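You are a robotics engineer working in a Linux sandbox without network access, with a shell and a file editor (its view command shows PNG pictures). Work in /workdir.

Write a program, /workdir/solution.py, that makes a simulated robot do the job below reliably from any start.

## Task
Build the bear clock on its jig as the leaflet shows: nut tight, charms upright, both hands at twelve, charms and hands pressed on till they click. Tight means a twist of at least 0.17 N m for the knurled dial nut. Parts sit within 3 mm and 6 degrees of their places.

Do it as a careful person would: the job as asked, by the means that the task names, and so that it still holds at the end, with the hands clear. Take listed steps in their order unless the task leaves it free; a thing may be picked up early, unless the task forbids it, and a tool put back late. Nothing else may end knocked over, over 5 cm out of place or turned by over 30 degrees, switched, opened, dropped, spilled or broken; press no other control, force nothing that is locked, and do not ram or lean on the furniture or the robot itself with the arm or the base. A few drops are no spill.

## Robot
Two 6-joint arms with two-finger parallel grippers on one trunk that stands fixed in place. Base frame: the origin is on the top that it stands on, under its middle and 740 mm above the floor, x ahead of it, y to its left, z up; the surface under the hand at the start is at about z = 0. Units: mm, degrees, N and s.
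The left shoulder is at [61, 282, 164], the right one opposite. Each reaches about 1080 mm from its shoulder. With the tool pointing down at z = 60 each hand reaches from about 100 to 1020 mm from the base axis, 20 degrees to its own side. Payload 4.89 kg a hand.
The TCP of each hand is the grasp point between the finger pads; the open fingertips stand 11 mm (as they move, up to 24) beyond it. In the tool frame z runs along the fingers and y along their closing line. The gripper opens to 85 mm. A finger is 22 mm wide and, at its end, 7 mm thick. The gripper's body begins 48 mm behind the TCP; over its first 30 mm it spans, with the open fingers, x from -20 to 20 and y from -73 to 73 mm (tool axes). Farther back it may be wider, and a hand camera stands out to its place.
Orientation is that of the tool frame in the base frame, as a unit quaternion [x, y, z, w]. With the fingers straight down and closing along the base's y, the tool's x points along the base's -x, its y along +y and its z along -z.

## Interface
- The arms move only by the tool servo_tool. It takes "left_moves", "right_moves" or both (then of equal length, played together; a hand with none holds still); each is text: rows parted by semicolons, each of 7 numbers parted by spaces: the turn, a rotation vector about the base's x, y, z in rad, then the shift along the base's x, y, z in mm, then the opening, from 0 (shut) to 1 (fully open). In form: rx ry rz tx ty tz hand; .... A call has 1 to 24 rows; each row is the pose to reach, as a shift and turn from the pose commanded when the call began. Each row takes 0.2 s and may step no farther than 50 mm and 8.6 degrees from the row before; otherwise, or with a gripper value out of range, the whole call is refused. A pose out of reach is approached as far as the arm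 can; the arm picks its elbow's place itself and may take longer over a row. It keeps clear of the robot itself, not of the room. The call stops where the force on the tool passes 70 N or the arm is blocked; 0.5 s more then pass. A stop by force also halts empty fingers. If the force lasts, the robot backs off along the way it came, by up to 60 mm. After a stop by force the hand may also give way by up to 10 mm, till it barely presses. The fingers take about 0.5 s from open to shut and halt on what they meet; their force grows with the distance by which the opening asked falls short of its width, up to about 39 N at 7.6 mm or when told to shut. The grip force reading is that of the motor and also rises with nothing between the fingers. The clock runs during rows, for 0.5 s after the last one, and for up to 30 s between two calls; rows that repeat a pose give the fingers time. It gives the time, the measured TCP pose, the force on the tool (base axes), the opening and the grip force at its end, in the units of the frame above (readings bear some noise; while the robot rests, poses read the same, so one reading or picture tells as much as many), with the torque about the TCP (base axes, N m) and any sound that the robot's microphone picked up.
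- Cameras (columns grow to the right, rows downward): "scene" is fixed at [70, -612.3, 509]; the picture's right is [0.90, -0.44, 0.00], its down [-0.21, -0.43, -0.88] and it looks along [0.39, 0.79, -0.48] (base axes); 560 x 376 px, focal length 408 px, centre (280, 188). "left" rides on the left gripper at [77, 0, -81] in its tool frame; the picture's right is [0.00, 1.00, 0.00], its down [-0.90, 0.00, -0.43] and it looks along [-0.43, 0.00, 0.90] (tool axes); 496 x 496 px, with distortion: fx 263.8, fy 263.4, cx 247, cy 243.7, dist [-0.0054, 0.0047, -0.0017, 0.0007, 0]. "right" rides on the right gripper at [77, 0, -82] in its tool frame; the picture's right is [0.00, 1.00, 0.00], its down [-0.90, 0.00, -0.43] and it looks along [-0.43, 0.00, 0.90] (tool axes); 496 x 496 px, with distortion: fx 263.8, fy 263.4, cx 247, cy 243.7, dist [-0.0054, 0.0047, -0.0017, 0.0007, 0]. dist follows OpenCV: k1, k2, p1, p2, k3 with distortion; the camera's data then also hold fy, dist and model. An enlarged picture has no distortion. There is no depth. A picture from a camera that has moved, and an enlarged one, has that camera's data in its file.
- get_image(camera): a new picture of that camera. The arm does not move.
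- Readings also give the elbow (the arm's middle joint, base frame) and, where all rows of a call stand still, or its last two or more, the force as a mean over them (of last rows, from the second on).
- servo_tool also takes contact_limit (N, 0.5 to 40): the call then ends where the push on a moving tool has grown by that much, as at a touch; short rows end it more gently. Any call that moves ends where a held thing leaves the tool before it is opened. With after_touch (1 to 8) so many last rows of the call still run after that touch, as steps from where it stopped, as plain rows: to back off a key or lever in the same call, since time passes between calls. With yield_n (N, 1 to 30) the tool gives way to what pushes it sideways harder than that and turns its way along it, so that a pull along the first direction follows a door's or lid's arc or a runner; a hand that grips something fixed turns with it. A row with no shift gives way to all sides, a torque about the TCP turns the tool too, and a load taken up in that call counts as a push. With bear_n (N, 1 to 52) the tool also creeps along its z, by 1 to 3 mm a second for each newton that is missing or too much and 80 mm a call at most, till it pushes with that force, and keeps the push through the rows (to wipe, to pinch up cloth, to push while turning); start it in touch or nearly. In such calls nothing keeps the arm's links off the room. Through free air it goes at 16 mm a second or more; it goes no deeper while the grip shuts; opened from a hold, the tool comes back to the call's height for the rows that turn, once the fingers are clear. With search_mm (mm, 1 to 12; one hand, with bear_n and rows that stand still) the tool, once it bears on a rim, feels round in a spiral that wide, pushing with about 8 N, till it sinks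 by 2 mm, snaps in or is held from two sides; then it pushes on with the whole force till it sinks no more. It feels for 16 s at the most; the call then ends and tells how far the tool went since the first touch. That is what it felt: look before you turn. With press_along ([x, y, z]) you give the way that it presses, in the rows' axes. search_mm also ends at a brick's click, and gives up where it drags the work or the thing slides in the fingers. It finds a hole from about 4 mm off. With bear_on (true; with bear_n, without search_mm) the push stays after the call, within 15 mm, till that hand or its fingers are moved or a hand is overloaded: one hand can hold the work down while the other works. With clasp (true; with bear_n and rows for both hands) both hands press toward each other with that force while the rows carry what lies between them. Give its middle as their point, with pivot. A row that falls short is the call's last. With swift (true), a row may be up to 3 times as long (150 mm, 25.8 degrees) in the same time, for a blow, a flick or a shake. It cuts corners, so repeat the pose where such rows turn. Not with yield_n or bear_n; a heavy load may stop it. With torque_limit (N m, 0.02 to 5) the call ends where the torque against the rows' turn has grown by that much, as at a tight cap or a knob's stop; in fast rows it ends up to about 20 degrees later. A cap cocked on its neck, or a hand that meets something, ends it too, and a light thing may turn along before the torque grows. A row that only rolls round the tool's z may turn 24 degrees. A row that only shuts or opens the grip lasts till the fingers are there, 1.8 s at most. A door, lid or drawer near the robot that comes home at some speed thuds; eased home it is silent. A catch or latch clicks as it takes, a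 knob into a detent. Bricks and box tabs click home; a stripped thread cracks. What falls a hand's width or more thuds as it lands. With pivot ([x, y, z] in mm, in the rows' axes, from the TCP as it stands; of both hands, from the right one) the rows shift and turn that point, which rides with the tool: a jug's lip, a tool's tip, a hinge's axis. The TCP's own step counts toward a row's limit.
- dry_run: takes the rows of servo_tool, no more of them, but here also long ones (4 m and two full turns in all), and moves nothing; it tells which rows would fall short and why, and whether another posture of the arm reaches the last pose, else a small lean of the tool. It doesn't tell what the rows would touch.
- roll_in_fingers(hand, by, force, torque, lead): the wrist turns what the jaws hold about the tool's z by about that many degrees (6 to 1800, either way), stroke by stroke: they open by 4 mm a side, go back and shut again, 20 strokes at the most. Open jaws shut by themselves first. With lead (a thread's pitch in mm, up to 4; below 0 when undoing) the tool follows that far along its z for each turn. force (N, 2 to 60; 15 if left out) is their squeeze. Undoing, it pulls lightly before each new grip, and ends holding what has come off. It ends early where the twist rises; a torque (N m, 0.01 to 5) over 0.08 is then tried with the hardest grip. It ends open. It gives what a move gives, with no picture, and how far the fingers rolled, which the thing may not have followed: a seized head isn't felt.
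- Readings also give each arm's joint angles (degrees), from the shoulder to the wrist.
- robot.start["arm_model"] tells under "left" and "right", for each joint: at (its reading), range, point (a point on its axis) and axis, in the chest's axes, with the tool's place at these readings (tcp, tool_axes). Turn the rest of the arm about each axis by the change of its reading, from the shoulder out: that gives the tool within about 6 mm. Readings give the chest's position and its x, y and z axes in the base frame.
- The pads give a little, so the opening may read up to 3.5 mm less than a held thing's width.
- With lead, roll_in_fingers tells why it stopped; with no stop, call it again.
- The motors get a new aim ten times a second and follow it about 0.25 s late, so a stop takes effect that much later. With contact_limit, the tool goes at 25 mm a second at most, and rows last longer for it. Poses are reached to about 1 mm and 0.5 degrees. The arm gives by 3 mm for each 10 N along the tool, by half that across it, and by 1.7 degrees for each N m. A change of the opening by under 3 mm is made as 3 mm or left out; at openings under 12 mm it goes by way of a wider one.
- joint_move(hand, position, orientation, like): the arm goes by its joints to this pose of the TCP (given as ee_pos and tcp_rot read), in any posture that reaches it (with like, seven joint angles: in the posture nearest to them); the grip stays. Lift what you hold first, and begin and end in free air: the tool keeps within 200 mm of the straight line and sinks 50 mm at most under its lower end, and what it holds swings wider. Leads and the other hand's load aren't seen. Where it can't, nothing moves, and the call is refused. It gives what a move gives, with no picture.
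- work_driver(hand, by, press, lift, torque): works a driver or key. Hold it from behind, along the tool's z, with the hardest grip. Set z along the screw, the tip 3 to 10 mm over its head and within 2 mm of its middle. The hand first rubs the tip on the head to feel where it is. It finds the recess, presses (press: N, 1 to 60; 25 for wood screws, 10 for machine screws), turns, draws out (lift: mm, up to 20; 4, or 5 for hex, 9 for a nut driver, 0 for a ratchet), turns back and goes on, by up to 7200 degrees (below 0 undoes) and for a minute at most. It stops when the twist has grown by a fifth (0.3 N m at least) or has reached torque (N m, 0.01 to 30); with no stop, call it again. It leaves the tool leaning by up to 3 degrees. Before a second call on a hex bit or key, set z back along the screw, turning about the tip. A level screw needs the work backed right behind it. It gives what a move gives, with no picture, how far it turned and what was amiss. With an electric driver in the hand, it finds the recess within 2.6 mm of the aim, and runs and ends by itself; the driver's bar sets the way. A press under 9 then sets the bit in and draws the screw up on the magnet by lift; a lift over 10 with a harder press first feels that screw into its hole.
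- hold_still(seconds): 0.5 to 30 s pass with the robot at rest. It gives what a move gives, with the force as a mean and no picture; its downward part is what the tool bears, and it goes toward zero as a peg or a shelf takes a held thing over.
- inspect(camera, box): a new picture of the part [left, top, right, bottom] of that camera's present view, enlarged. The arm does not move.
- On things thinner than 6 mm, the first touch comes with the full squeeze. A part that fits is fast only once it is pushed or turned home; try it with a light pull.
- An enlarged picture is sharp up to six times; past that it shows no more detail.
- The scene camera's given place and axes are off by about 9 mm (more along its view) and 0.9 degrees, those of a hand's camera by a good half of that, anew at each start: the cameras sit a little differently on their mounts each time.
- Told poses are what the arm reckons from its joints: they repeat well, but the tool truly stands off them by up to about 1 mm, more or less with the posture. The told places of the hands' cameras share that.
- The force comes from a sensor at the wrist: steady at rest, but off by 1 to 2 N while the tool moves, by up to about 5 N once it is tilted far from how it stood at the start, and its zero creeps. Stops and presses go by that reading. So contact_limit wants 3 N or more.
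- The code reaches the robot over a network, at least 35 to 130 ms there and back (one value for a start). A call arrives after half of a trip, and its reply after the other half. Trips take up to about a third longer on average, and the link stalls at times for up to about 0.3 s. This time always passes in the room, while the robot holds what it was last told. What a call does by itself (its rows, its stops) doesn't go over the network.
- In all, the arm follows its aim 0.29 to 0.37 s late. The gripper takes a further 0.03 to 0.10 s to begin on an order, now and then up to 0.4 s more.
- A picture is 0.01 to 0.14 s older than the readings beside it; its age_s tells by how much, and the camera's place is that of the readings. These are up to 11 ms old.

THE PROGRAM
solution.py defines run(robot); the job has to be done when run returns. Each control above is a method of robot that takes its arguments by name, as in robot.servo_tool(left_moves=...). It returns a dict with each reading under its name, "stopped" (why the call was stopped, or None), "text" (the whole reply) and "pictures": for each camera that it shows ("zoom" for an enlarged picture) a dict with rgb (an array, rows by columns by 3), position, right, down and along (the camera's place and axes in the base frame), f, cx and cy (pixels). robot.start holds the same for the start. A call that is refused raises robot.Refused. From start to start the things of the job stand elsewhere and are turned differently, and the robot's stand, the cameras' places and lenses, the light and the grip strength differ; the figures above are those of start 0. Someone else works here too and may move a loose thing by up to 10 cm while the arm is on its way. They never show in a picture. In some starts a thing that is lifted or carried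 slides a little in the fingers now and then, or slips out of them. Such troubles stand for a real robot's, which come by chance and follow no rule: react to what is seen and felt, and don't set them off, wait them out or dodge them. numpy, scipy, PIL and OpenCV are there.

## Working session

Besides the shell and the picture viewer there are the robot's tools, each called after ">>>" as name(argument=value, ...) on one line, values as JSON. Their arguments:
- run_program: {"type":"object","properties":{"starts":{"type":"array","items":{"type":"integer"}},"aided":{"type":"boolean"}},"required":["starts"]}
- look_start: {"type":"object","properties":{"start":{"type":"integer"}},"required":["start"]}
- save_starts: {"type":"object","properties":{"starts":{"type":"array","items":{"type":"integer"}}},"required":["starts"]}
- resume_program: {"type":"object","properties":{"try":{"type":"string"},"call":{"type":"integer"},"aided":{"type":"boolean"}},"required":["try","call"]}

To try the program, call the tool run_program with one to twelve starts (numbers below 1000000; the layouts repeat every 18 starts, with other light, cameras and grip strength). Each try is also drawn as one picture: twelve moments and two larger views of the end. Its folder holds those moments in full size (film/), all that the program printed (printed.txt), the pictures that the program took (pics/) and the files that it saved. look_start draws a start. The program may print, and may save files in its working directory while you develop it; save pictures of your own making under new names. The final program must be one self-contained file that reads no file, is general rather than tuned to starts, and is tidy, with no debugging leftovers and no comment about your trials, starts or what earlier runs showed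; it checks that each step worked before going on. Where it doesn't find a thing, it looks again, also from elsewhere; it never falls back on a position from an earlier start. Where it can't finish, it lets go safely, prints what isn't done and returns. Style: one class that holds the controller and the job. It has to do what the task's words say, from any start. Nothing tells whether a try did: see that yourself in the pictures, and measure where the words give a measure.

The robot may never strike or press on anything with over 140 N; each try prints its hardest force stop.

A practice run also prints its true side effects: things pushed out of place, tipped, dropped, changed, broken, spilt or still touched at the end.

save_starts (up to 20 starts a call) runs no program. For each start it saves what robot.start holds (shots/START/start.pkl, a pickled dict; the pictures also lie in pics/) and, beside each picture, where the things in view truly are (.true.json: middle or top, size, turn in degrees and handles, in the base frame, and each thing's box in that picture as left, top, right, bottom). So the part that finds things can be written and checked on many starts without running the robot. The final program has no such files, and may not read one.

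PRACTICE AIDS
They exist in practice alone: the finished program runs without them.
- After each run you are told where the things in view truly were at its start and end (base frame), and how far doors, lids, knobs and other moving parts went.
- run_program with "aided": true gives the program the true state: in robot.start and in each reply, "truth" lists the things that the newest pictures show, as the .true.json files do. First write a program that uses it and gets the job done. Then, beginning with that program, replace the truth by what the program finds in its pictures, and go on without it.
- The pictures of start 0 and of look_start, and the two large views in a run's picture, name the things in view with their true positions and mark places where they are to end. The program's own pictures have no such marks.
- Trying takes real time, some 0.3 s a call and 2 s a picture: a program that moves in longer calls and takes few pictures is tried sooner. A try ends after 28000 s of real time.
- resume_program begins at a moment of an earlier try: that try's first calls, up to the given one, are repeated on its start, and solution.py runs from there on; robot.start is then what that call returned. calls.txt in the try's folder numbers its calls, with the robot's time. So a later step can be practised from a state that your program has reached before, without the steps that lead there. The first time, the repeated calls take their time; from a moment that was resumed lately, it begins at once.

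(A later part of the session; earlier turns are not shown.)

```bash
cd /workdir && cat src/a_head.py src/j_job.py && cat e_job.py dev.py 2>/dev/null
```

```text
"""Builds the bear clock: movement, dial, nut, twelve charms, hour hand, minute hand.

Lengths are in mm and angles in degrees. A pose is a 4 x 4 matrix in the base frame. In the
frame of every part, y points to twelve o'clock and z out of the face of the clock.
"""
from functools import partial
from itertools import product
from types import SimpleNamespace as Record

import cv2
import numpy as np
from scipy.spatial.transform import Rotation


# ---------------------------------------------------------------------------- geometry

def shift(x=0.0, y=0.0, z=0.0):
    pose = np.eye(4)
    pose[:3, 3] = x, y, z
    return pose


def twist(change):
    """The pose for a shift (first three numbers) and a rotation vector (last three)."""
    pose = shift(*change[:3])
    pose[:3, :3] = cv2.Rodrigues(np.radians(np.array(change[3:6], float)))[0]
    return pose


def turn(axis, angle):
    return twist([0, 0, 0, *(angle * (axis == name) for name in "xyz")])


def planar(x, y, z, yaw):
    return shift(x, y, z) @ turn("z", yaw)


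def inverse(pose):
    return np.linalg.inv(pose)


def apply(pose, points):
    return np.asarray(points) @ pose[:3, :3].T + pose[:3, 3]


def apply_each(poses, points):
    return points @ poses[:, :3, :3].transpose(0, 2, 1) + poses[:, None, :3, 3]


def unit(vectors):
    return vectors / np.maximum(np.linalg.norm(vectors, axis=-1, keepdims=True), 1e-9)


def wrap(angle, period=360):
    return (angle + period / 2) % period - period / 2


def yaw_of(pose):
    return np.degrees(np.arctan2(pose[1, 0] - pose[0, 1], pose[0, 0] + pose[1, 1]))


def tilt_of(pose):
    return np.degrees(np.arccos(np.clip(pose[2, 2], -1, 1)))


def rotation_between(start, end):
    """The rotation vector (rad, base axes) that turns one pose into the other."""
    return Rotation.from_matrix(end[:3, :3] @ start[:3, :3].T).as_rotvec()


def apart(a, b):
    """Distance and angle between two poses."""
    return np.linalg.norm(a[:3, 3] - b[:3, 3]), np.degrees(np.linalg.norm(rotation_between(a, b)))


def between(start, end, share):
    pose = twist([0, 0, 0, *np.degrees(rotation_between(start, end)) * share]) @ start
    pose[:3, 3] = start[:3, 3] + (end[:3, 3] - start[:3, 3]) * share
    return pose


def line_between(start, end, step, angle):
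    """Poses on the straight way to the end, no farther apart than the step and the angle."""
    count = int(max(np.divide(apart(start, end), (step, angle)))) + 1
    return [between(start, end, (index + 1) / count) for index in range(count)]


def solid(pose, half_x, half_y, low, high, rounding=0.0):
    """An obstacle: a box whose upright edges may be rounded, as far as to a cylinder."""
    return Record(into=inverse(pose @ shift(z=(low + high) / 2)), rounding=rounding,
                  half=np.array([half_x - rounding, half_y - rounding, (high - low) / 2]))


def column(pose, radius, low, high):
    return solid(pose, radius, radius, low, high, radius)


def distance_to(body, points):
    """Signed distance of points from a solid."""
    x, y, z = np.moveaxis(np.abs(apply(body.into, points)) - body.half, -1, 0)
    side = np.hypot(np.maximum(x, 0), np.maximum(y, 0)) + np.minimum(np.maximum(x, y), 0) - body.rounding
    return np.hypot(np.maximum(side, 0), np.maximum(z, 0)) + np.minimum(np.maximum(side, z), 0)


# ---------------------------------------------------------------------------- the robot's build

SIDE = {"left": 1, "right": -1}
OTHER = {"left": "right", "right": "left"}
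SHOULDER = {hand: np.array([60.0, 420.0 * side, 164.0]) for hand, side in SIDE.items()}
UPPER_ARM, FOREARM, SIDE_STEP, WRIST, TOOL = 425.0, 392.0, 134.0, 100.0, 242.0
JOINT_LOW = np.array([-165, -90, 10, -60, 25, -170])
JOINT_HIGH = np.array([165, 108, 158, 265, 155, 170])
PARKED = np.array([90.0, -22, 57, 35, 90, 0])
DOWN = np.diag([-1.0, 1, -1, 1])
FULL_OPENING = 85.0
PICTURE = 496
ROWS = 22
SELF_MARGIN, PEDESTAL_MARGIN, HEEL_RADIUS = 22.0, 18.0, 60.0
NO_LOAD = np.zeros((0, 4))
STANDOFF = 40.0
PLAY = 10.0
NUDGE = 50.0
RELAYED = 100


def fingertip(opening):
    """How far the fingertips stand beyond the TCP."""
    return np.interp(opening, [15, 30, 45, 60, 85], [24, 23.5, 21.7, 18.8, 11])


def joints_for(hand, poses):
    """The six joint angles for each tool pose, elbow up; NaN where there are none."""
    poses = np.reshape(poses, (-1, 4, 4))
    side, x, z = SIDE[hand], poses[:, :3, 0], poses[:, :3, 2]
    wrist = poses[:, :3, 3] - TOOL * z - SHOULDER[hand]
    with np.errstate(invalid="ignore", divide="ignore"):
        heading = np.arctan2(wrist[:, 1], wrist[:, 0]) + side * np.arcsin(SIDE_STEP / np.hypot(*wrist[:, :2].T))
        ahead = np.stack([np.cos(heading), np.sin(heading), 0 * heading], 1)
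        across = np.cross([0, 0, 1], ahead)
        link = unit(np.cross(z, across))
        out, up = ((wrist - WRIST * link) * ahead).sum(1), (wrist - WRIST * link)[:, 2]
        elbow = np.arccos((out ** 2 + up ** 2 - UPPER_ARM ** 2 - FOREARM ** 2) / (2 * UPPER_ARM * FOREARM))
        lift = np.arctan2(out, up) - np.arctan2(FOREARM * np.sin(elbow), UPPER_ARM + FOREARM * np.cos(elbow))
        joints = np.degrees(np.stack([
            -side * wrap(heading, 2 * np.pi), lift, elbow,
            lift + elbow + np.pi / 2 - np.arctan2((link * ahead).sum(1), link[:, 2]),
            np.pi / 2 + side * np.arcsin((z * across).sum(1)),
            side * np.arctan2((np.cross(link, x) * z).sum(1), -(link * x).sum(1))], 1))
    return joints


def arm_at(hand, joints):
    """The tool poses for rows of joint angles, and spheres that cover the arm's links."""
    q, side = np.radians(np.reshape(joints, (-1, 6))).T[:, :, None], SIDE[hand]
    ahead = np.hstack([np.cos(q[0]), -side * np.sin(q[0]), 0 * q[0]])
    across = np.cross([0, 0, 1], ahead)
    upper, fore, link = (np.sin(a) * ahead + np.cos(a) * np.array([0, 0, 1])
                         for a in (q[1], q[1] + q[2], q[1] + q[2] + np.pi / 2 - q[3]))
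    z = np.sin(q[4]) * np.cross(across, link) - side * np.cos(q[4]) * across
    x = -np.cos(q[5]) * link + side * np.sin(q[5]) * np.cross(z, link)
    axes = np.stack([-side * across, upper, fore, link, z], 1)
    tools = np.tile(np.eye(4), (len(z), 1, 1))
    tools[:, :3, :3] = np.stack([x, np.cross(z, x), z], 2)
    tools[:, :3, 3] = SHOULDER[hand] + np.array([SIDE_STEP, UPPER_ARM, FOREARM, WRIST, TOOL]) @ axes
    return tools, SHOULDER[hand] + LINKS[:, :5] @ axes


# Spheres on the links: steps sideways, along the upper arm, the forearm, the wrist link and the
# tool; then the radius, and the number of the link. The first is the heel of the upper arm, which
# passes over the bare dial but not over what is mounted on it.
LINKS = np.array(
    [[138, -28, 0, 0, 0, 30, 0]]
    + [[side, 0, 0, 0, 0, 63, 0] for side in (0, 40, 80, 120, 155)]
    + [[138, along, 0, 0, 0, 54, 0] for along in range(60, 400, 45)]
    + [[side, UPPER_ARM, 0, 0, 0, 62, 1] for side in (10, 55, 100, 145)]
    + [[7, UPPER_ARM, along, 0, 0, 46, 1] for along in range(70, 380, 40)]
    + [[side, UPPER_ARM, FOREARM, 0, 0, 46, 2] for side in (-10, 30, 70, 110)]
    + [[SIDE_STEP, UPPER_ARM, FOREARM, along, 0, 46, 2] for along in (-10, 30, 70)]
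    + [[SIDE_STEP, UPPER_ARM, FOREARM, WRIST, along, 45, 3] for along in (-15, 20, 55, 90, 120, 145)], float)


def gripper_spheres(opening):
    """Spheres (x, y, z, radius in the tool frame) that cover the gripper and its camera."""
    pad, tip = opening / 2, fingertip(opening)
    finger = [(x, pad + y, tip, 0) for x in (-11, -5.5, 0, 5.5, 11) for y in (0, 7.5)]
    finger += [(x, pad + 3.7, tip - z, 4.2) for x in (-7.3, 0, 7.3) for z in (5, 11, 17)]
    finger += [(x, pad + 7, tip - z, 7.5) for x in (-4.5, 4.5) for z in (25, 35)]
    linkage = ((pad + 15, tip - 50), (pad / 2 + 37, tip / 2 - 58), (52 + pad / 5, -78), (pad / 2 + 10, -52), (24, -75))
    finger += [(x, y, z, 15) for x in (-7, 7) for y, z in linkage]
    camera = [(84, -9, -96, 27), (84, 9, -96, 27), (52, 0, -118, 24)]
    return np.vstack([finger, np.array(finger) * [1, -1, 1, 1], camera])


WRIST_ON = np.searchsorted(LINKS[:, 6], 2)
PEDESTALS = [column(shift(x, y), radius, 0, top) for x, y, _ in SHOULDER.values() for radius, top in ((77, 30), (66, 105))]
MAST = [column(np.eye(4), 48, 0, 85), solid(shift(-10), 94, 40, 75, 125, 20), column(shift(-8, 0, 105) @ turn("y", -13), 28, 0, 750),
        column(shift(-8, 0, 105) @ turn("y", -13), 59, 150, 750), solid(shift(-180), 100, 90, 740, 1000)]
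STANDING = np.array([(x, y, z, 76 - z / 8) for x, y, _ in SHOULDER.values() for z in (10, 50, 90)]
                    + [(0, 0, 20, 48), (0, 0, 60, 48)] + [(x, 0, 100, 40) for x in (-60, -20, 20, 55)]
                    + [(-8 - 0.23 * z, 0, 105 + z, 26) for z in range(30, 500, 30)])


def steps_between(hand, a, b, distance, angle):
    """Into how many steps a joint-space line is cut for none to pass the distance or the angle."""
    tools = arm_at(hand, np.linspace(a, b, 13))[0]
    shifts = np.linalg.norm(np.diff(tools[:, :3, 3], axis=0), axis=1)
    turns = np.degrees(Rotation.from_matrix(tools[1:, :3, :3] @ tools[:-1, :3, :3].transpose(0, 2, 1)).magnitude())
    return int(max(12 * shifts.max() / distance, 12 * turns.max() / angle, np.abs(a - b).max() / angle / 1.5)) + 1

    # ------------------------------------------------------------------------ the job

    def hemmed_in(self, place):
        """Whether the clock will be in the way of taking a part: on the jig, between it and an arm, or behind it."""
        offset = place - self.jig[:3, 3]
        near_arm = min(np.linalg.norm((place - shoulder)[:2]) for shoulder in SHOULDER.values()) < 240
        return np.linalg.norm(offset[:2]) < (170 if near_arm else 118) or SIDE[self.main] * offset[1] > 90

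    def make_room(self):
        """Moves parts to free spots while they can still be reached."""
        for kind in ("nut", *CLICKING) * 2:
            for hint in [hint for hint in self.hints[kind] if 1 < hint.votes and self.hemmed_in(hint.place)]:
                part = self.identify(kind, hint)
                self.note("MAKE ROOM", kind, hint.place, part is not None)  #dev
                hand, grip, _ = self.take(part, self.jig @ shift(z=DIAL_TOP)) if part else (None, None, None)
                if hand:
                    self.put_aside(hand, kind, inverse(grip.pose), self.jig)

    def mount_movement(self):
        self.fit("movement", shift(z=NEST_FLOOR))
        del self.hints["movement"]
        self.room["movement"] = []
        self.room["spindle"] = [column(self.jig, 6, 0, NEST_FLOOR + 53), solid(self.jig, 28, 28, 0, NEST_FLOOR + 16)]

    def mount_nut(self):
        """Sets the nut on the thread and runs it down till it is tight on the dial."""
        hand = self.fit("nut", shift(z=THREAD))
        yaw, proud, tight = yaw_of(self.tool(hand) @ DOWN), THREAD, False
        for _ in range(10):
            tool = planar(*self.dial[:2, 3], DIAL_TOP + max(3.5, proud + 2.2) + fingertip(25), yaw) @ DOWN
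            self.set_opening(hand, 38)
            self.slide(hand, tool, step=8, contact_limit=8)
            self.settle(hand, tool)
            reply = self.command("roll_in_fingers", hand=hand, by=-360 if tight else 720, force=15, torque=NUT_TORQUE, lead=1 - 2 * tight)
            self.note("rolled", self.tool(hand)[:3, 3], reply.get("fingers rolled"), reply["stopped"])  #dev
            self.opening[hand] = self.width(hand)
            tight, proud = "torque asked" in str(reply["stopped"]) and not tight, proud - 2
            if tight:
                self.slide(hand, shift(z=STANDOFF) @ tool, step=12)
                _, pose = self.inspect_seat(hand, "nut", np.eye(4))
                proud = THREAD if pose is None else pose[2, 3] - DIAL_TOP
                if proud < 2:
                    self.mounted.append(("nut", np.eye(4)))
                    self.room["mounted"].append(column(self.dial, 12.5, 0, 10))
                    del self.hints["nut"]
                    return
        raise RuntimeError("the nut does not come tight")

    def mount_part(self, kind, offset):
        self.fit(kind, offset)
        self.mounted.append((kind, offset))
        pose, (outline, _, top) = self.dial @ offset, KINDS[kind].layers[0]
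        self.room["mounted"].append(column(pose, np.linalg.norm(outline, axis=1).max(), 0, top))

    def steps(self):
        yield "movement", self.mount_movement
        yield "dial", self.mount_dial
        yield "nut", self.mount_nut
        for first, kind in enumerate(("bear", "heart", "star")):
            for hour in range(first, 12, 3):
                yield "%s at %d" % (kind, hour or 12), partial(self.mount_part, kind, shift(*hour_mark(hour), -7.5))
        yield "hour hand", partial(self.mount_part, "hour hand", shift(z=11.7))
        yield "minute hand", partial(self.mount_part, "minute hand", shift(z=21.5))

    def clear_away(self):
        """Lets go of whatever a hand still holds, and takes the hands away from the work."""
        hand = self.active
        if self.holding(hand):
            self.lower_till_borne(hand)
            self.let_go(hand)
            self.retreat(hand)
        self.park(hand)

    def build(self):
        """Does the job step by step and prints how it went."""
        steps = list(self.steps())
        if self.done: steps = steps[len(self.done):]  #dev
        try:
            if self.jig is None: self.survey()  #dev
            self.survey()  #final
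            while steps:
                self.snap(steps[0][0]); self.tag = steps[0][0]  #dev
                steps[0][1]()
                self.done.append(steps[0][0])  #dev
                steps.pop(0)
            print("The clock is built.")
        except (RuntimeError, self.robot.Refused) as trouble:
            print("Stopped, as %s. Not done: %s." % (trouble, ", ".join(name for name, _ in steps)))
        try:
            self.clear_away()
        except (RuntimeError, self.robot.Refused) as trouble:
            print("The hand stays where it is, as %s." % trouble)


def run(robot):
    ClockBuilder(robot).build()
def experiment(r):
    import glob
    now=r.start
    if now['clock']>0:
        for f in sorted(glob.glob('/workdir/runs/*/log.txt'),reverse=True):
            hit=[l.split() for l in open(f) if '=====' in l and abs(float(l.split()[1])-now['clock'])<0.3]
            d=_os.path.dirname(f)
            if hit and (not RESUME or RESUME in d):
                st=_pk.load(open('%s/state_%s.pkl'%(d,hit[0][0]),'rb'))
                if np.abs(st.pop('where')-now[st['active']+'_ee_pos']).max()>1: continue
                r.start=dict(now,pictures=_pk.load(open(d+'/rec.pkl','rb'))['start']['pictures']); b=ClockBuilder(r)
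                vars(b).update(st); b.bench=_pk.load(open(d+'/bench.pkl','rb')); r.n=r.first=int(hit[0][0]); print('from',d,hit[0]); break
        else: print('no state',now['clock']); return
        b.at_rest=False; b.room['mast']=MAST
        if FLIP: b.nut_face=np.array([0,0,-1.])
        b.overviews={h:[np.full((64,64,3),np.exp([4.8+b.tint[h][0],4.8,4.8-b.tint[h][1]])-4,np.float32).repeat(40,0).repeat(40,1)] if h in b.tint else b.overviews[h] for h in SIDE}
    else: b=ClockBuilder(r); b.tag='survey'
    if UNTIL:
        every=list(b.steps()); b.steps=lambda: every[:UNTIL]
    b.build()
    print('done',len(b.done),'clock',b.state['clock'])
RESUME=None; UNTIL=0; FLIP=0


# ---- development harness
import pickle as _pk, time as _tm, traceback as _tb, os as _os
np.set_printoptions(precision=2, suppress=True, linewidth=170)
class _Rec:
    def __init__(s, r):
        s.r = r; s.start = r.start; s.Refused = r.Refused; s.calls = []; s.n = s.first = 0; s.truth = r.start.get('truth')
    def __getattr__(s, name):
        def f(**k):
            s.n += 1
            try: rep = getattr(s.r, name)(**k)
            except s.Refused as e:
                s.calls.append((name, k, ('refused', str(e)))); raise
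            lite = {a: b for a, b in rep.items() if a != 'pictures'}
            lite['pictures'] = {c: {a: (cv2.imencode('.png', np.asarray(b))[1] if a == 'rgb' else b) for a, b in p.items()} for c, p in (rep.get('pictures') or {}).items()}
            s.calls.append((name, k, lite)); return rep
        return f
def _note(self, *a):
    with open('log.txt', 'a') as f: print('%4d %6.1f' % (self.robot.n, self.state['clock']), *[round(float(x), 2) if isinstance(x, (float, np.floating)) else x for x in a], file=f)
def _keep(self, p, target):
    p.tint = self.tint[p.hand]; p.call = self.robot.n; p.target = target; p.tag = getattr(self, 'tag', '')
    _PICS.append({k: v for k, v in vars(p).items() if k != 'rgb'})
def _snap(self, name):
    d = {k: v for k, v in vars(self).items() if k not in ('robot', 'state', 'overviews', 'bench', 'steps')}; d['where'] = self.tool(self.active)[:3, 3]
    if not _os.path.exists('bench.pkl'): _pk.dump([Record(**{k: (v.astype(np.float16) if k == 'colours' else v) for k, v in vars(p).items() if k not in ('smooth', 'fields', 'rgb')}) for p in self.bench], open('bench.pkl', 'wb'))
    _pk.dump(d, open('state_%d.pkl' % self.robot.n, 'wb')); self.note('=====', name)
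_PICS = []
FIRST_CALL = 0
ClockBuilder.note = _note; ClockBuilder.keep = _keep; ClockBuilder.snap = _snap
def _dump(r):
    st = {a: b for a, b in r.start.items()}
    _pk.dump(dict(start=st, calls=r.calls, pics=_PICS, first=r.first), open('rec.pkl', 'wb'))
def _show(T): return '(%.1f %.1f %.1f yaw %.1f tilt %.1f)' % (*T[:3, 3], yaw_of(T), tilt_of(T))
def run(robot):
    r = _Rec(robot); t = _tm.process_time()
    try: experiment(r)
    except Exception:
        print(_tb.format_exc()[-900:])
    finally:
        _dump(r); print('cpu %.0f s' % (_tm.process_time() - t))
```

```bash
cd /workdir && cat src/d_motion.py src/f_parts.py
```

```text
class ClockBuilder:
    """Controls the two arms and builds the clock."""

    def __init__(self, robot):
        self.robot = robot
        self.state = robot.start
        self.at_rest, self.heard = True, ""
        self.random = np.random.default_rng(0)
        self.opening = {hand: FULL_OPENING for hand in SIDE}
        self.load = {hand: NO_LOAD for hand in SIDE}
        self.trail = {hand: [] for hand in SIDE}
        self.mount, self.lens, self.mount_error, self.overviews, self.tint = {}, {}, {}, {}, {}
        for hand in SIDE:
            shown = robot.start["pictures"][hand]
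            self.mount[hand] = inverse(self.tool(hand)) @ camera_pose(shown)
            self.lens[hand] = shown["f"], np.array([shown["cx"], shown["cy"]])
            self.mount_error[hand] = np.eye(4)
            self.overviews[hand] = [shown["rgb"]]
        self.calibrated = set()
        self.room = {"table": [solid(np.eye(4), 3000, 3000, -100, 0)], "mast": MAST, "mounted": [],
                     "clutter": [solid(np.eye(4), 3000, 3000, 0, 28)], "unexplored": unexplored(-3000, 3000),
                     "walls": walls(800, self.tool("right")[1, 3] - 300, self.tool("left")[1, 3] + 300)}
        self.main = self.active = "left"
        self.jig = self.rack = self.dial = self.block = None
        self.hints = {kind: [] for kind in KINDS}
        self.nut_face = np.array([0.0, 0.0, 1.0])
        self.bench, self.mounted, self.failed_grips, self.unconfirmed = [], [], [], []
        self.done = []  #dev

    # ------------------------------------------------------------------------ readings

    def command(self, name, **arguments):
        reply = getattr(self.robot, name)(**arguments)
        if "left_ee_pos" in reply:
            self.state, self.at_rest = reply, name == "hold_still"
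        self.heard += str(reply.get("heard") or "") + " "
        return reply

    def tool(self, hand):
        pose = shift(*self.state[hand + "_ee_pos"])
        pose[:3, :3] = Rotation.from_quat(self.state[hand + "_tcp_rot"]).as_matrix()
        return pose

    def joints(self, hand):
        read = np.delete(np.array(self.state[hand + "_joint angles"], float), 2)
        solved = joints_for(hand, self.tool(hand))[0]
        return solved if np.abs(solved - read).max() < 5 else read

    def width(self, hand):
        return self.state[hand + "_gripper_width"]

    # ------------------------------------------------------------------------ keeping clear

    def obstacles(self, ignore=()):
        """The solids of the room, except the groups named in ignore."""
        return [body for name, group in self.room.items() if name not in ignore for body in group]

    def spheres(self, hand, joints, opening, load):
        tools, links = arm_at(hand, joints)
        local = np.vstack([gripper_spheres(opening), load])
        return np.concatenate([links, apply_each(tools, local[:, :3])], 1), np.r_[LINKS[:, 5], local[:, 3]]

    def clearance(self, hand, joints, bodies, opening=None, load=None, other=PARKED):
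        """For each row of joint angles, how far the arm stays from the bodies, itself and the other arm."""
        joints = np.reshape(joints, (-1, 6))
        result = np.full(len(joints), -np.inf)
        out = (UPPER_ARM * np.sin(np.radians(joints[:, 1])) + FOREARM * np.sin(np.radians(joints[:, 1:3].sum(1)))
               + WRIST * np.cos(np.radians(joints[:, 1:3].sum(1) - joints[:, 3])))
        valid = ((joints >= JOINT_LOW) & (joints <= JOINT_HIGH)).all(1) & (out > 60)
        if not valid.any():
            return result
        centres, radii = self.spheres(hand, joints[valid], self.width(hand) if opening is None else opening,
                                      self.load[hand] if load is None else load)
        gaps = [(distance_to(body, centres[:, WRIST_ON:]) - radii[WRIST_ON:]).min(1) - PEDESTAL_MARGIN for body in PEDESTALS]
        gaps += [distance_to(body, centres[:, 0]) - HEEL_RADIUS for body in self.room["mounted"]]
        for body in bodies:
            near = distance_to(body, centres[:, len(LINKS) - 1]) < (np.inf if body.half[2] > 20 or len(self.load[hand]) > 30 else 260)
            gaps.append(np.full(len(centres), np.inf))
            gaps[-1][near] = (distance_to(body, centres[near]) - radii).min(1, initial=np.inf)
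        link = np.r_[LINKS[:, 6], np.full(len(radii) - len(LINKS), 4)]
        inner, outer = link <= 1, (link >= 2) & (radii > 7)
        pairs = np.linalg.norm(centres[:, inner, None] - centres[:, None, outer], axis=3) - radii[inner, None] - radii[outer]
        gaps.append(pairs[:, link[outer] - link[inner, None] >= 2].min(1) - SELF_MARGIN)
        others, other_radii = self.spheres(OTHER[hand], other, self.width(OTHER[hand]), self.load[OTHER[hand]])
        mine, theirs = radii > 7, other_radii > 7
        pairs = np.linalg.norm(centres[:, mine, None] - others[0, theirs], axis=3)
        gaps.append((pairs - radii[mine, None] - other_radii[theirs]).min((1, 2)) - SELF_MARGIN)
        result[valid] = np.min(gaps, 0)
        return result

    def route(self, hand, goal, ignore=()):
        """Postures from the present one to the goal, with clear joint-space lines between them."""
        start, bodies, other = self.joints(hand), self.obstacles(ignore), self.joints(OTHER[hand])
        ends = self.clearance(hand, [start, goal], bodies, other=other)
        known = {}

        def clear(a, b):
            key = a.tobytes() + b.tobytes()
            if key not in known:
                postures = np.linspace(a, b, 2 * steps_between(hand, a, b, 36, 8) + 1)
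                need = np.full(len(postures), 12.0)
                for end, gap in zip((start, goal), ends):
                    need = np.minimum(need, gap - 1 + np.abs(postures - end).max(1) / 2)
                known[key] = (self.clearance(hand, postures, bodies, other=other) >= need).all()
            return known[key]

        def displaced(posture, offset):
            return joints_for(hand, shift(*offset) @ arm_at(hand, posture)[0][0])[0]

        def detours():
            yield []
            for height in (30, 60, 100, 160, 240):
                over_start, over_goal = displaced(start, (0, 0, height)), displaced(goal, (0, 0, height))
                yield from ([over_goal], [over_start], [over_start, over_goal])
            for attempt in range(400):
                if attempt == 100:
                    yield from (self.trail[hand][:count] for count in range(1, len(self.trail[hand]) + 1))
                shares = self.random.uniform([0, 0.2, 0.75], [0.25, 0.8, 1])[self.random.random(3) < 0.7]
                yield [displaced(start + (goal - start) * share, self.random.normal([0, 0, 50], 40 + attempt / 3))
                       for share in shares]

        for stops in detours():
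            path = [start, *stops, goal]
            if (self.clearance(hand, stops, bodies, other=other) > 0).all() and all(map(clear, path, path[1:])):
                return path
        return None

    # ------------------------------------------------------------------------ moving

    def rows(self, hand, poses):
        """Tool poses as the argument of a move."""
        now = self.tool(hand)
        rows = [[*rotation_between(now, pose), *(pose - now)[:3, 3], self.opening[hand] / FULL_OPENING] for pose in poses]
        return {hand + "_moves": ";".join(" ".join("%.5f" % number for number in row) for row in rows)}

    def attainable(self, hand, poses):
        """Asks the robot whether the tool would get to the poses from where it is."""
        reply = self.command("dry_run", **self.rows(hand, poses))
        if "fall short" in reply["text"]: self.note("DRY", reply["text"][:200])  #dev
        return "fall short" not in reply["text"]

    def follow(self, hand, poses, **options):
        """Sends tool poses as rows. Returns why the arm stopped early, or None."""
        while poses:
            poses = line_between(self.tool(hand), poses[0], 48, 8.3) + poses[1:]
            sent, poses = poses[:ROWS], poses[ROWS:]
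            reply = self.command("servo_tool", **self.rows(hand, sent), **options)
            if reply["stopped"]:
                return reply["stopped"]
            distance, angle = apart(self.tool(hand), sent[-1])
            if distance > 15 or angle > 5:
                return "fell short"
        return None

    def slide(self, hand, goal, step=30.0, rest=0, **options):
        """Moves the tool along a straight line."""
        return self.follow(hand, line_between(self.tool(hand), goal, step, 6) + [goal] * rest, **options)

    def settle(self, hand, goal, tolerance=0.35):
        """Corrects the tool's pose till it is at the goal."""
        for _ in range(4):
            distance, angle = apart(self.tool(hand), goal)
            if distance < tolerance and angle < 0.4:
                break
            self.slide(hand, goal, rest=1)

    def set_opening(self, hand, opening):
        self.opening[hand] = min(opening, FULL_OPENING)
        self.follow(hand, [self.tool(hand)] * 2)

    def move_joints(self, hand, goal, ignore=(), pace=1.0):
        """Takes a clear way to a posture and tells whether the arm got there."""
        path = self.route(hand, goal, ignore)
        if path is None:
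            self.note("no route", hand, goal)  #dev
            return False
        poses, self.trail[hand] = [], (path[-2::-1] + self.trail[hand])[:20]
        for a, b in zip(path, path[1:]):
            leg = list(arm_at(hand, np.linspace(a, b, steps_between(hand, a, b, 44 * pace, 7.6 * pace) + 1)[1:])[0])
            poses += leg + leg[-1:]
        stopped = self.follow(hand, poses)
        distance, angle = apart(self.tool(hand), poses[-1])
        if stopped or distance > 4 or angle > 2: self.note("MOVE FAILED", hand, stopped, distance, angle, self.state["text"][-400:])  #dev
        return not stopped and distance < 4 and angle < 2

    def park(self, hand):
        if np.abs(self.joints(hand) - PARKED).max() > 3 and not self.move_joints(hand, PARKED):
            self.retreat(hand)
            if not self.move_joints(hand, PARKED):
                raise RuntimeError("the %s arm finds no way out of the work area" % hand)

    def travel(self, hand, goal, ignore=(), pace=1.0):
        """Takes the tool to a pose, with the other arm parked, and tells whether it got there."""
        self.park(OTHER[hand])
        self.active = hand
        return self.move_joints(hand, joints_for(hand, goal)[0], ignore, pace)

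    def retreat(self, hand, distance=60.0, ignore=()):
        """Backs the tool off, straight up or along its own axis, whichever keeps it clearer."""
        now, bodies = self.tool(hand), self.obstacles(ignore)
        goals = [shift(z=distance) @ now, now @ shift(z=-distance), shift(z=distance / 2) @ now, now @ shift(z=-distance / 2)]
        gaps = self.clearance(hand, joints_for(hand, goals), bodies)
        self.slide(hand, goals[np.argmax(np.minimum(gaps, 5))], step=20)

    # ------------------------------------------------------------------------ looking

    def photograph(self, hand, target, span):
        """A picture from the hand's camera, enlarged to a span (mm) round the target."""
        if not self.at_rest:
            self.command("hold_still", seconds=0.5)
        focal, centre = self.lens[hand]
        seen = apply(inverse(self.tool(hand) @ self.mount[hand] @ self.mount_error[hand]), target)
        half = int(np.clip(span / 2 / seen[2] * focal, 42, PICTURE / 2))
        left, top = np.clip(seen[:2] / seen[2] * focal + centre, half, PICTURE - half).astype(int) - half
        box = [int(left), int(top), int(left + 2 * half), int(top + 2 * half)]
        shown = self.command("inspect", camera=hand, box=box)["pictures"]["zoom"]
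        picture = Record(hand=hand, rgb=np.asarray(shown["rgb"]), told=camera_pose(shown), focal=shown["f"],
                         centre=np.array([shown["cx"], shown["cy"]]) - 0.5, tool=self.tool(hand), opening=self.width(hand),
                         joints={name: self.joints(name) for name in SIDE}, fields={})
        if hand not in self.tint or span > 500:
            self.overviews[hand].append(picture.rgb)
            self.tint[hand] = table_tint(self.overviews[hand])
        picture.camera = picture.told @ self.mount_error[hand]
        self.keep(picture, target)  #dev
        picture.colours = colours(picture.rgb, self.tint[hand])
        picture.smooth = cv2.GaussianBlur(picture.rgb.astype(np.float32), (0, 0), 0.8)
        picture.robot = robot_mask(picture)
        return picture

    def viewpoints(self, hand, target, distance, span, slant, unlike=()):
        """Clear tool poses that see the target, the best first.

        The line of sight is wanted at the slant from the vertical, and away from the lines of
        the pictures in unlike.
        """
        mount = self.mount[hand] @ self.mount_error[hand]
        above_fingers = min(18.0, np.degrees(span / 2 / distance))
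        sight = (mount @ turn("x", above_fingers))[:3, 2]
        level = np.degrees(np.arctan2(-sight[0], sight[2]))
        poses, costs = [], []
        for yaw, lean, stretch in product(range(-180, 180, 20), (-45, -32, -20, -8, 8, 20, 32, 45), (1.0, 1.3, 1.7)):
            pose = turn("z", yaw) @ turn("y", level - lean) @ DOWN
            line = pose[:3, :3] @ sight
            poses.append(shift(*(target - distance * stretch * line - pose[:3, :3] @ mount[:3, 3])) @ pose)
            angles = [np.degrees(np.arccos(min(1, line @ unit(target - other.camera[:3, 3])))) for other in unlike]
            costs.append(abs(abs(lean) - slant) / 15 + 5 * (stretch - 1) + max(0, 35 - min(angles, default=35)) / 5)
        joints = joints_for(hand, poses)
        effort = np.abs(joints - self.joints(hand)).max(1) / 100 + np.abs(joints[:, 5]) / 200
        bodies = self.obstacles()
        tall = self.obstacles(("unexplored", "clutter", "movement")) + PEDESTALS
        for index in np.argsort(costs + effort)[:np.isfinite(effort).sum()]:
            if self.clearance(hand, joints[index], bodies)[0] < 12:
                continue
            ray = np.linspace(apply(poses[index], mount[:3, 3]), target + [0, 0, 15], 30)[:-2]
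            links = np.vstack([arm_at(hand, joints[index])[1][0, :WRIST_ON], arm_at(OTHER[hand], PARKED)[1][0, :WRIST_ON]])
            if (np.linalg.norm(ray[:, None] - links, axis=2).min() > 75
                    and all(distance_to(body, ray).min() > 5 for body in tall)):
                yield poses[index]

    def look(self, hand, target, distance, span, slant=25, unlike=()):
        """Moves the hand to see the target and returns a picture, or None where it cannot."""
        target = np.array(target, float)
        for _, pose in zip(range(3), self.viewpoints(hand, target, distance, span, slant, unlike)):
            if self.travel(hand, pose):
                return self.photograph(hand, target, span)
        return None

    def look_round(self, hand, target, distance, span, slants):
        """Pictures of the target from several sides."""
        pictures = []
        for slant in slants:
            pictures += filter(None, [self.look(hand, target, distance, span, slant, pictures)])
        return pictures

    # ------------------------------------------------------------------------ finding parts

    def landing(self, picture, pixel):
        """Where a part seen at the pixel would lie, or None if the line of sight meets no place for one."""
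        line = on_plane(picture, pixel, np.arange(min(280, picture.camera[2, 3]), -3, -2)[:, None])
        first = {name: min(np.argmax(np.r_[distance_to(body, line) < 0, True]) for body in group)
                 for name, group in self.room.items() if name not in ("clutter", "unexplored", "movement") and group}
        support = min(first, key=first.get)
        place = line[max(0, first[support] - 6)]
        taken = [(self.dial @ offset)[:3, 3] for _, offset in self.mounted]
        if support == "dial":
            taken += list(apply(self.dial, lifted(EARS * 1.05, 10)))
        if (support in ("leaflet", "mast", "walls") or place[0] < -30 or any(np.linalg.norm((place - spot)[:2]) < 19 for spot in taken)
                or any(distance_to(body, place) < 0 for body in PEDESTALS + self.room["unexplored"][::3] * ("leaflet" in self.room))):
            return None
        return place

    def sightings(self, picture, kind):
        """The patches in a picture that may be parts of the kind, each with its place."""
        found, model = [], KINDS[kind]
        depth = np.linalg.norm(on_plane(picture, [PICTURE / 2] * 2, 10) - picture.camera[:3, 3])
        for outline in blobs(picture, kind, depth):
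            middle, sides, _ = cv2.minAreaRect(outline)
            place = self.landing(picture, middle)
            if place is not None:
                sight = place - picture.camera[:3, 3]
                scale = sight @ picture.camera[:3, 2] / picture.focal
                area = cv2.contourArea(outline) * scale ** 2 * (unit(sight) @ picture.camera[:3, 2])
                if model.length[0] < max(sides) * scale < model.length[1] and model.area[0] < area < model.area[1]:
                    found.append(Record(place=place, outline=outline))
        return found

    def gather_hints(self, pictures):
        """Notes where parts seem to lie."""
        for picture, kind in product(pictures, self.hints):
            for seen in self.sightings(picture, kind):
                known = [hint for hint in self.hints[kind] if np.linalg.norm((hint.place - seen.place)[:2]) < 25]
                if known:
                    known[0].votes += 1
                else:
                    self.hints[kind].append(Record(place=seen.place, votes=1))
        self.room["movement"] = [column(shift(*hint.place[:2]), 52, 0, 56) for hint in self.hints.get("movement", ())]

    def forget(self, kind, place):
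        self.hints[kind] = [hint for hint in self.hints[kind] if np.linalg.norm((hint.place - place)[:2]) > 25]

    def floating(self, kind, pose):
        """How far a part in this pose is above its support. A peg may stick in a hole of a board."""
        bodies = self.obstacles(("clutter", "unexplored", "movement", "walls", "mast"))
        whole, body = (min(distance_to(body, apply(pose, points)).min() for body in bodies)
                       for points in (KINDS[kind].hull, KINDS[kind].corners))
        return body - 0.35 if whole < -4 and tilt_of(pose) < 12 and pose[2, 3] > 4 else whole

    def unrest(self, kind, pose):
        return max(0.0, abs(self.floating(kind, pose)) - 1.5)

    def recognise(self, kind, pictures, views, near):
        """The pose of the part whose patches the views show, and a merit up to 1."""
        poses, misses = guess_poses(views, kind, near)
        likely = np.argsort(misses + 0.15 * (1 - poses[:, 2, 2]))[:120]
        likely = likely[np.argsort([misses[index] + 0.06 * self.unrest(kind, poses[index]) for index in likely])]
        upright = np.argsort(misses + 100 * (poses[:, 2, 2] < 0.99))[:4 if KINDS[kind].period > 1 else 1]
        tried, best = [], (None, 0.0)
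        for guess in poses[np.r_[upright, likely]]:
            if len(tried) < 16 and best[1] < 0.75 and all(apart(guess, other)[1] > 20 for other in tried):
                pose, merit = fit_part(pictures, kind, guess, (50, 50, 50, 8, 8, 40), by_colour=True)
                merit -= 0.03 * self.unrest(kind, pose) + 0.1 * (tilt_of(pose) > 110)
                tried.append(guess)
                best = max(best, (pose, merit), key=lambda found: found[1])
        self.tried = len(tried)  #dev
        if best[1] > 0.3 and tilt_of(best[0]) < 6:
            level = fit_part(pictures, kind, planar(*best[0][:3, 3], yaw_of(best[0])), (3, 3, 3, 0.01, 0.01, 5))
            return level if level[1] > best[1] - 0.08 else best
        return best

    def examine(self, hand, kind, place):
        """Looks closely at a place from up to three sides. Returns the part there, or None, and the number of looks."""
        pictures, views = [], []
        for slant in (32, 32, 20):
            picture = self.look(hand, place, 160 + KINDS[kind].length[1], 90 + KINDS[kind].length[1], slant, pictures)
            if picture is None:
                break
            pictures.append(picture)
            seen = sorted(self.sightings(picture, kind), key=lambda patch: np.linalg.norm(patch.place - place))
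            if seen and np.linalg.norm(seen[0].place - place) < (25 if views else 50):
                views.append((picture, seen[0].outline))
                place = seen[0].place
            if len(pictures) > 1:
                pose, merit = self.recognise(kind, pictures, views, place) if views else (None, 0.0)
                self.note("examined", kind, place, len(views), merit, pose is not None and (_show(pose), round(self.floating(kind, pose), 1)))  #dev
                if merit > (0.6 if len(pictures) == 2 else 0.45):
                    if kind == "nut" and pose[:3, 2] @ self.nut_face < 0:
                        pose = pose @ NUT_FLIP
                    if kind == "movement":
                        pose = best_quarter(pictures, pose, HANGER_EDGES)
                    gap = self.floating(kind, pose)
                    return Record(kind=kind, pose=shift(z=-gap * (gap < 2.5)) @ pose, pictures=pictures), len(pictures)
                if merit < 0.2:
                    break
        if pictures:
            self.gather_hints([self.photograph(hand, place, 480)])
        return None, len(pictures)

    def awkwardness(self, hand, place):
        """A cost for working at a place with a hand: close to its base, far out, or after a change of arms."""
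        distance = np.linalg.norm((place - SHOULDER[hand])[..., :2], axis=-1)
        return 5 * ramp(distance, 270, 170) + 4 * ramp(distance, 850, 920) + 1.5 * (hand != self.active)

    def identify(self, kind, hint):
        """The part that a hint points to, or None; the hint is used up."""
        self.forget(kind, hint.place)
        for hand in sorted(self.calibrated, key=lambda hand: self.awkwardness(hand, hint.place)):
            part, looks = self.examine(hand, kind, hint.place)
            if part:
                self.forget(kind, part.pose[:3, 3])
                part.relayed = hint.votes >= RELAYED
            if part or looks > 1:
                return part
        return None

    def locate(self, kind):
        """Finds a loose part of the kind, searching the bench again when the hints run out."""
        for slant in (None, 34, 12, 45):
            if slant:
                self.gather_hints(self.overview(slant))
            tried = [np.full(3, np.inf)]
            while True:
                hints = [hint for hint in self.hints[kind] if np.linalg.norm(tried - hint.place, axis=1).min() > 20]
                if not hints:
                    break
                hint = max(hints, key=lambda hint: 25 * hint.votes - np.linalg.norm(hint.place - self.jig[:3, 3]))
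                tried.append(hint.place)
                part = self.identify(kind, hint)
                if part:
                    return part
        raise RuntimeError("no loose %s is to be seen" % kind)
```

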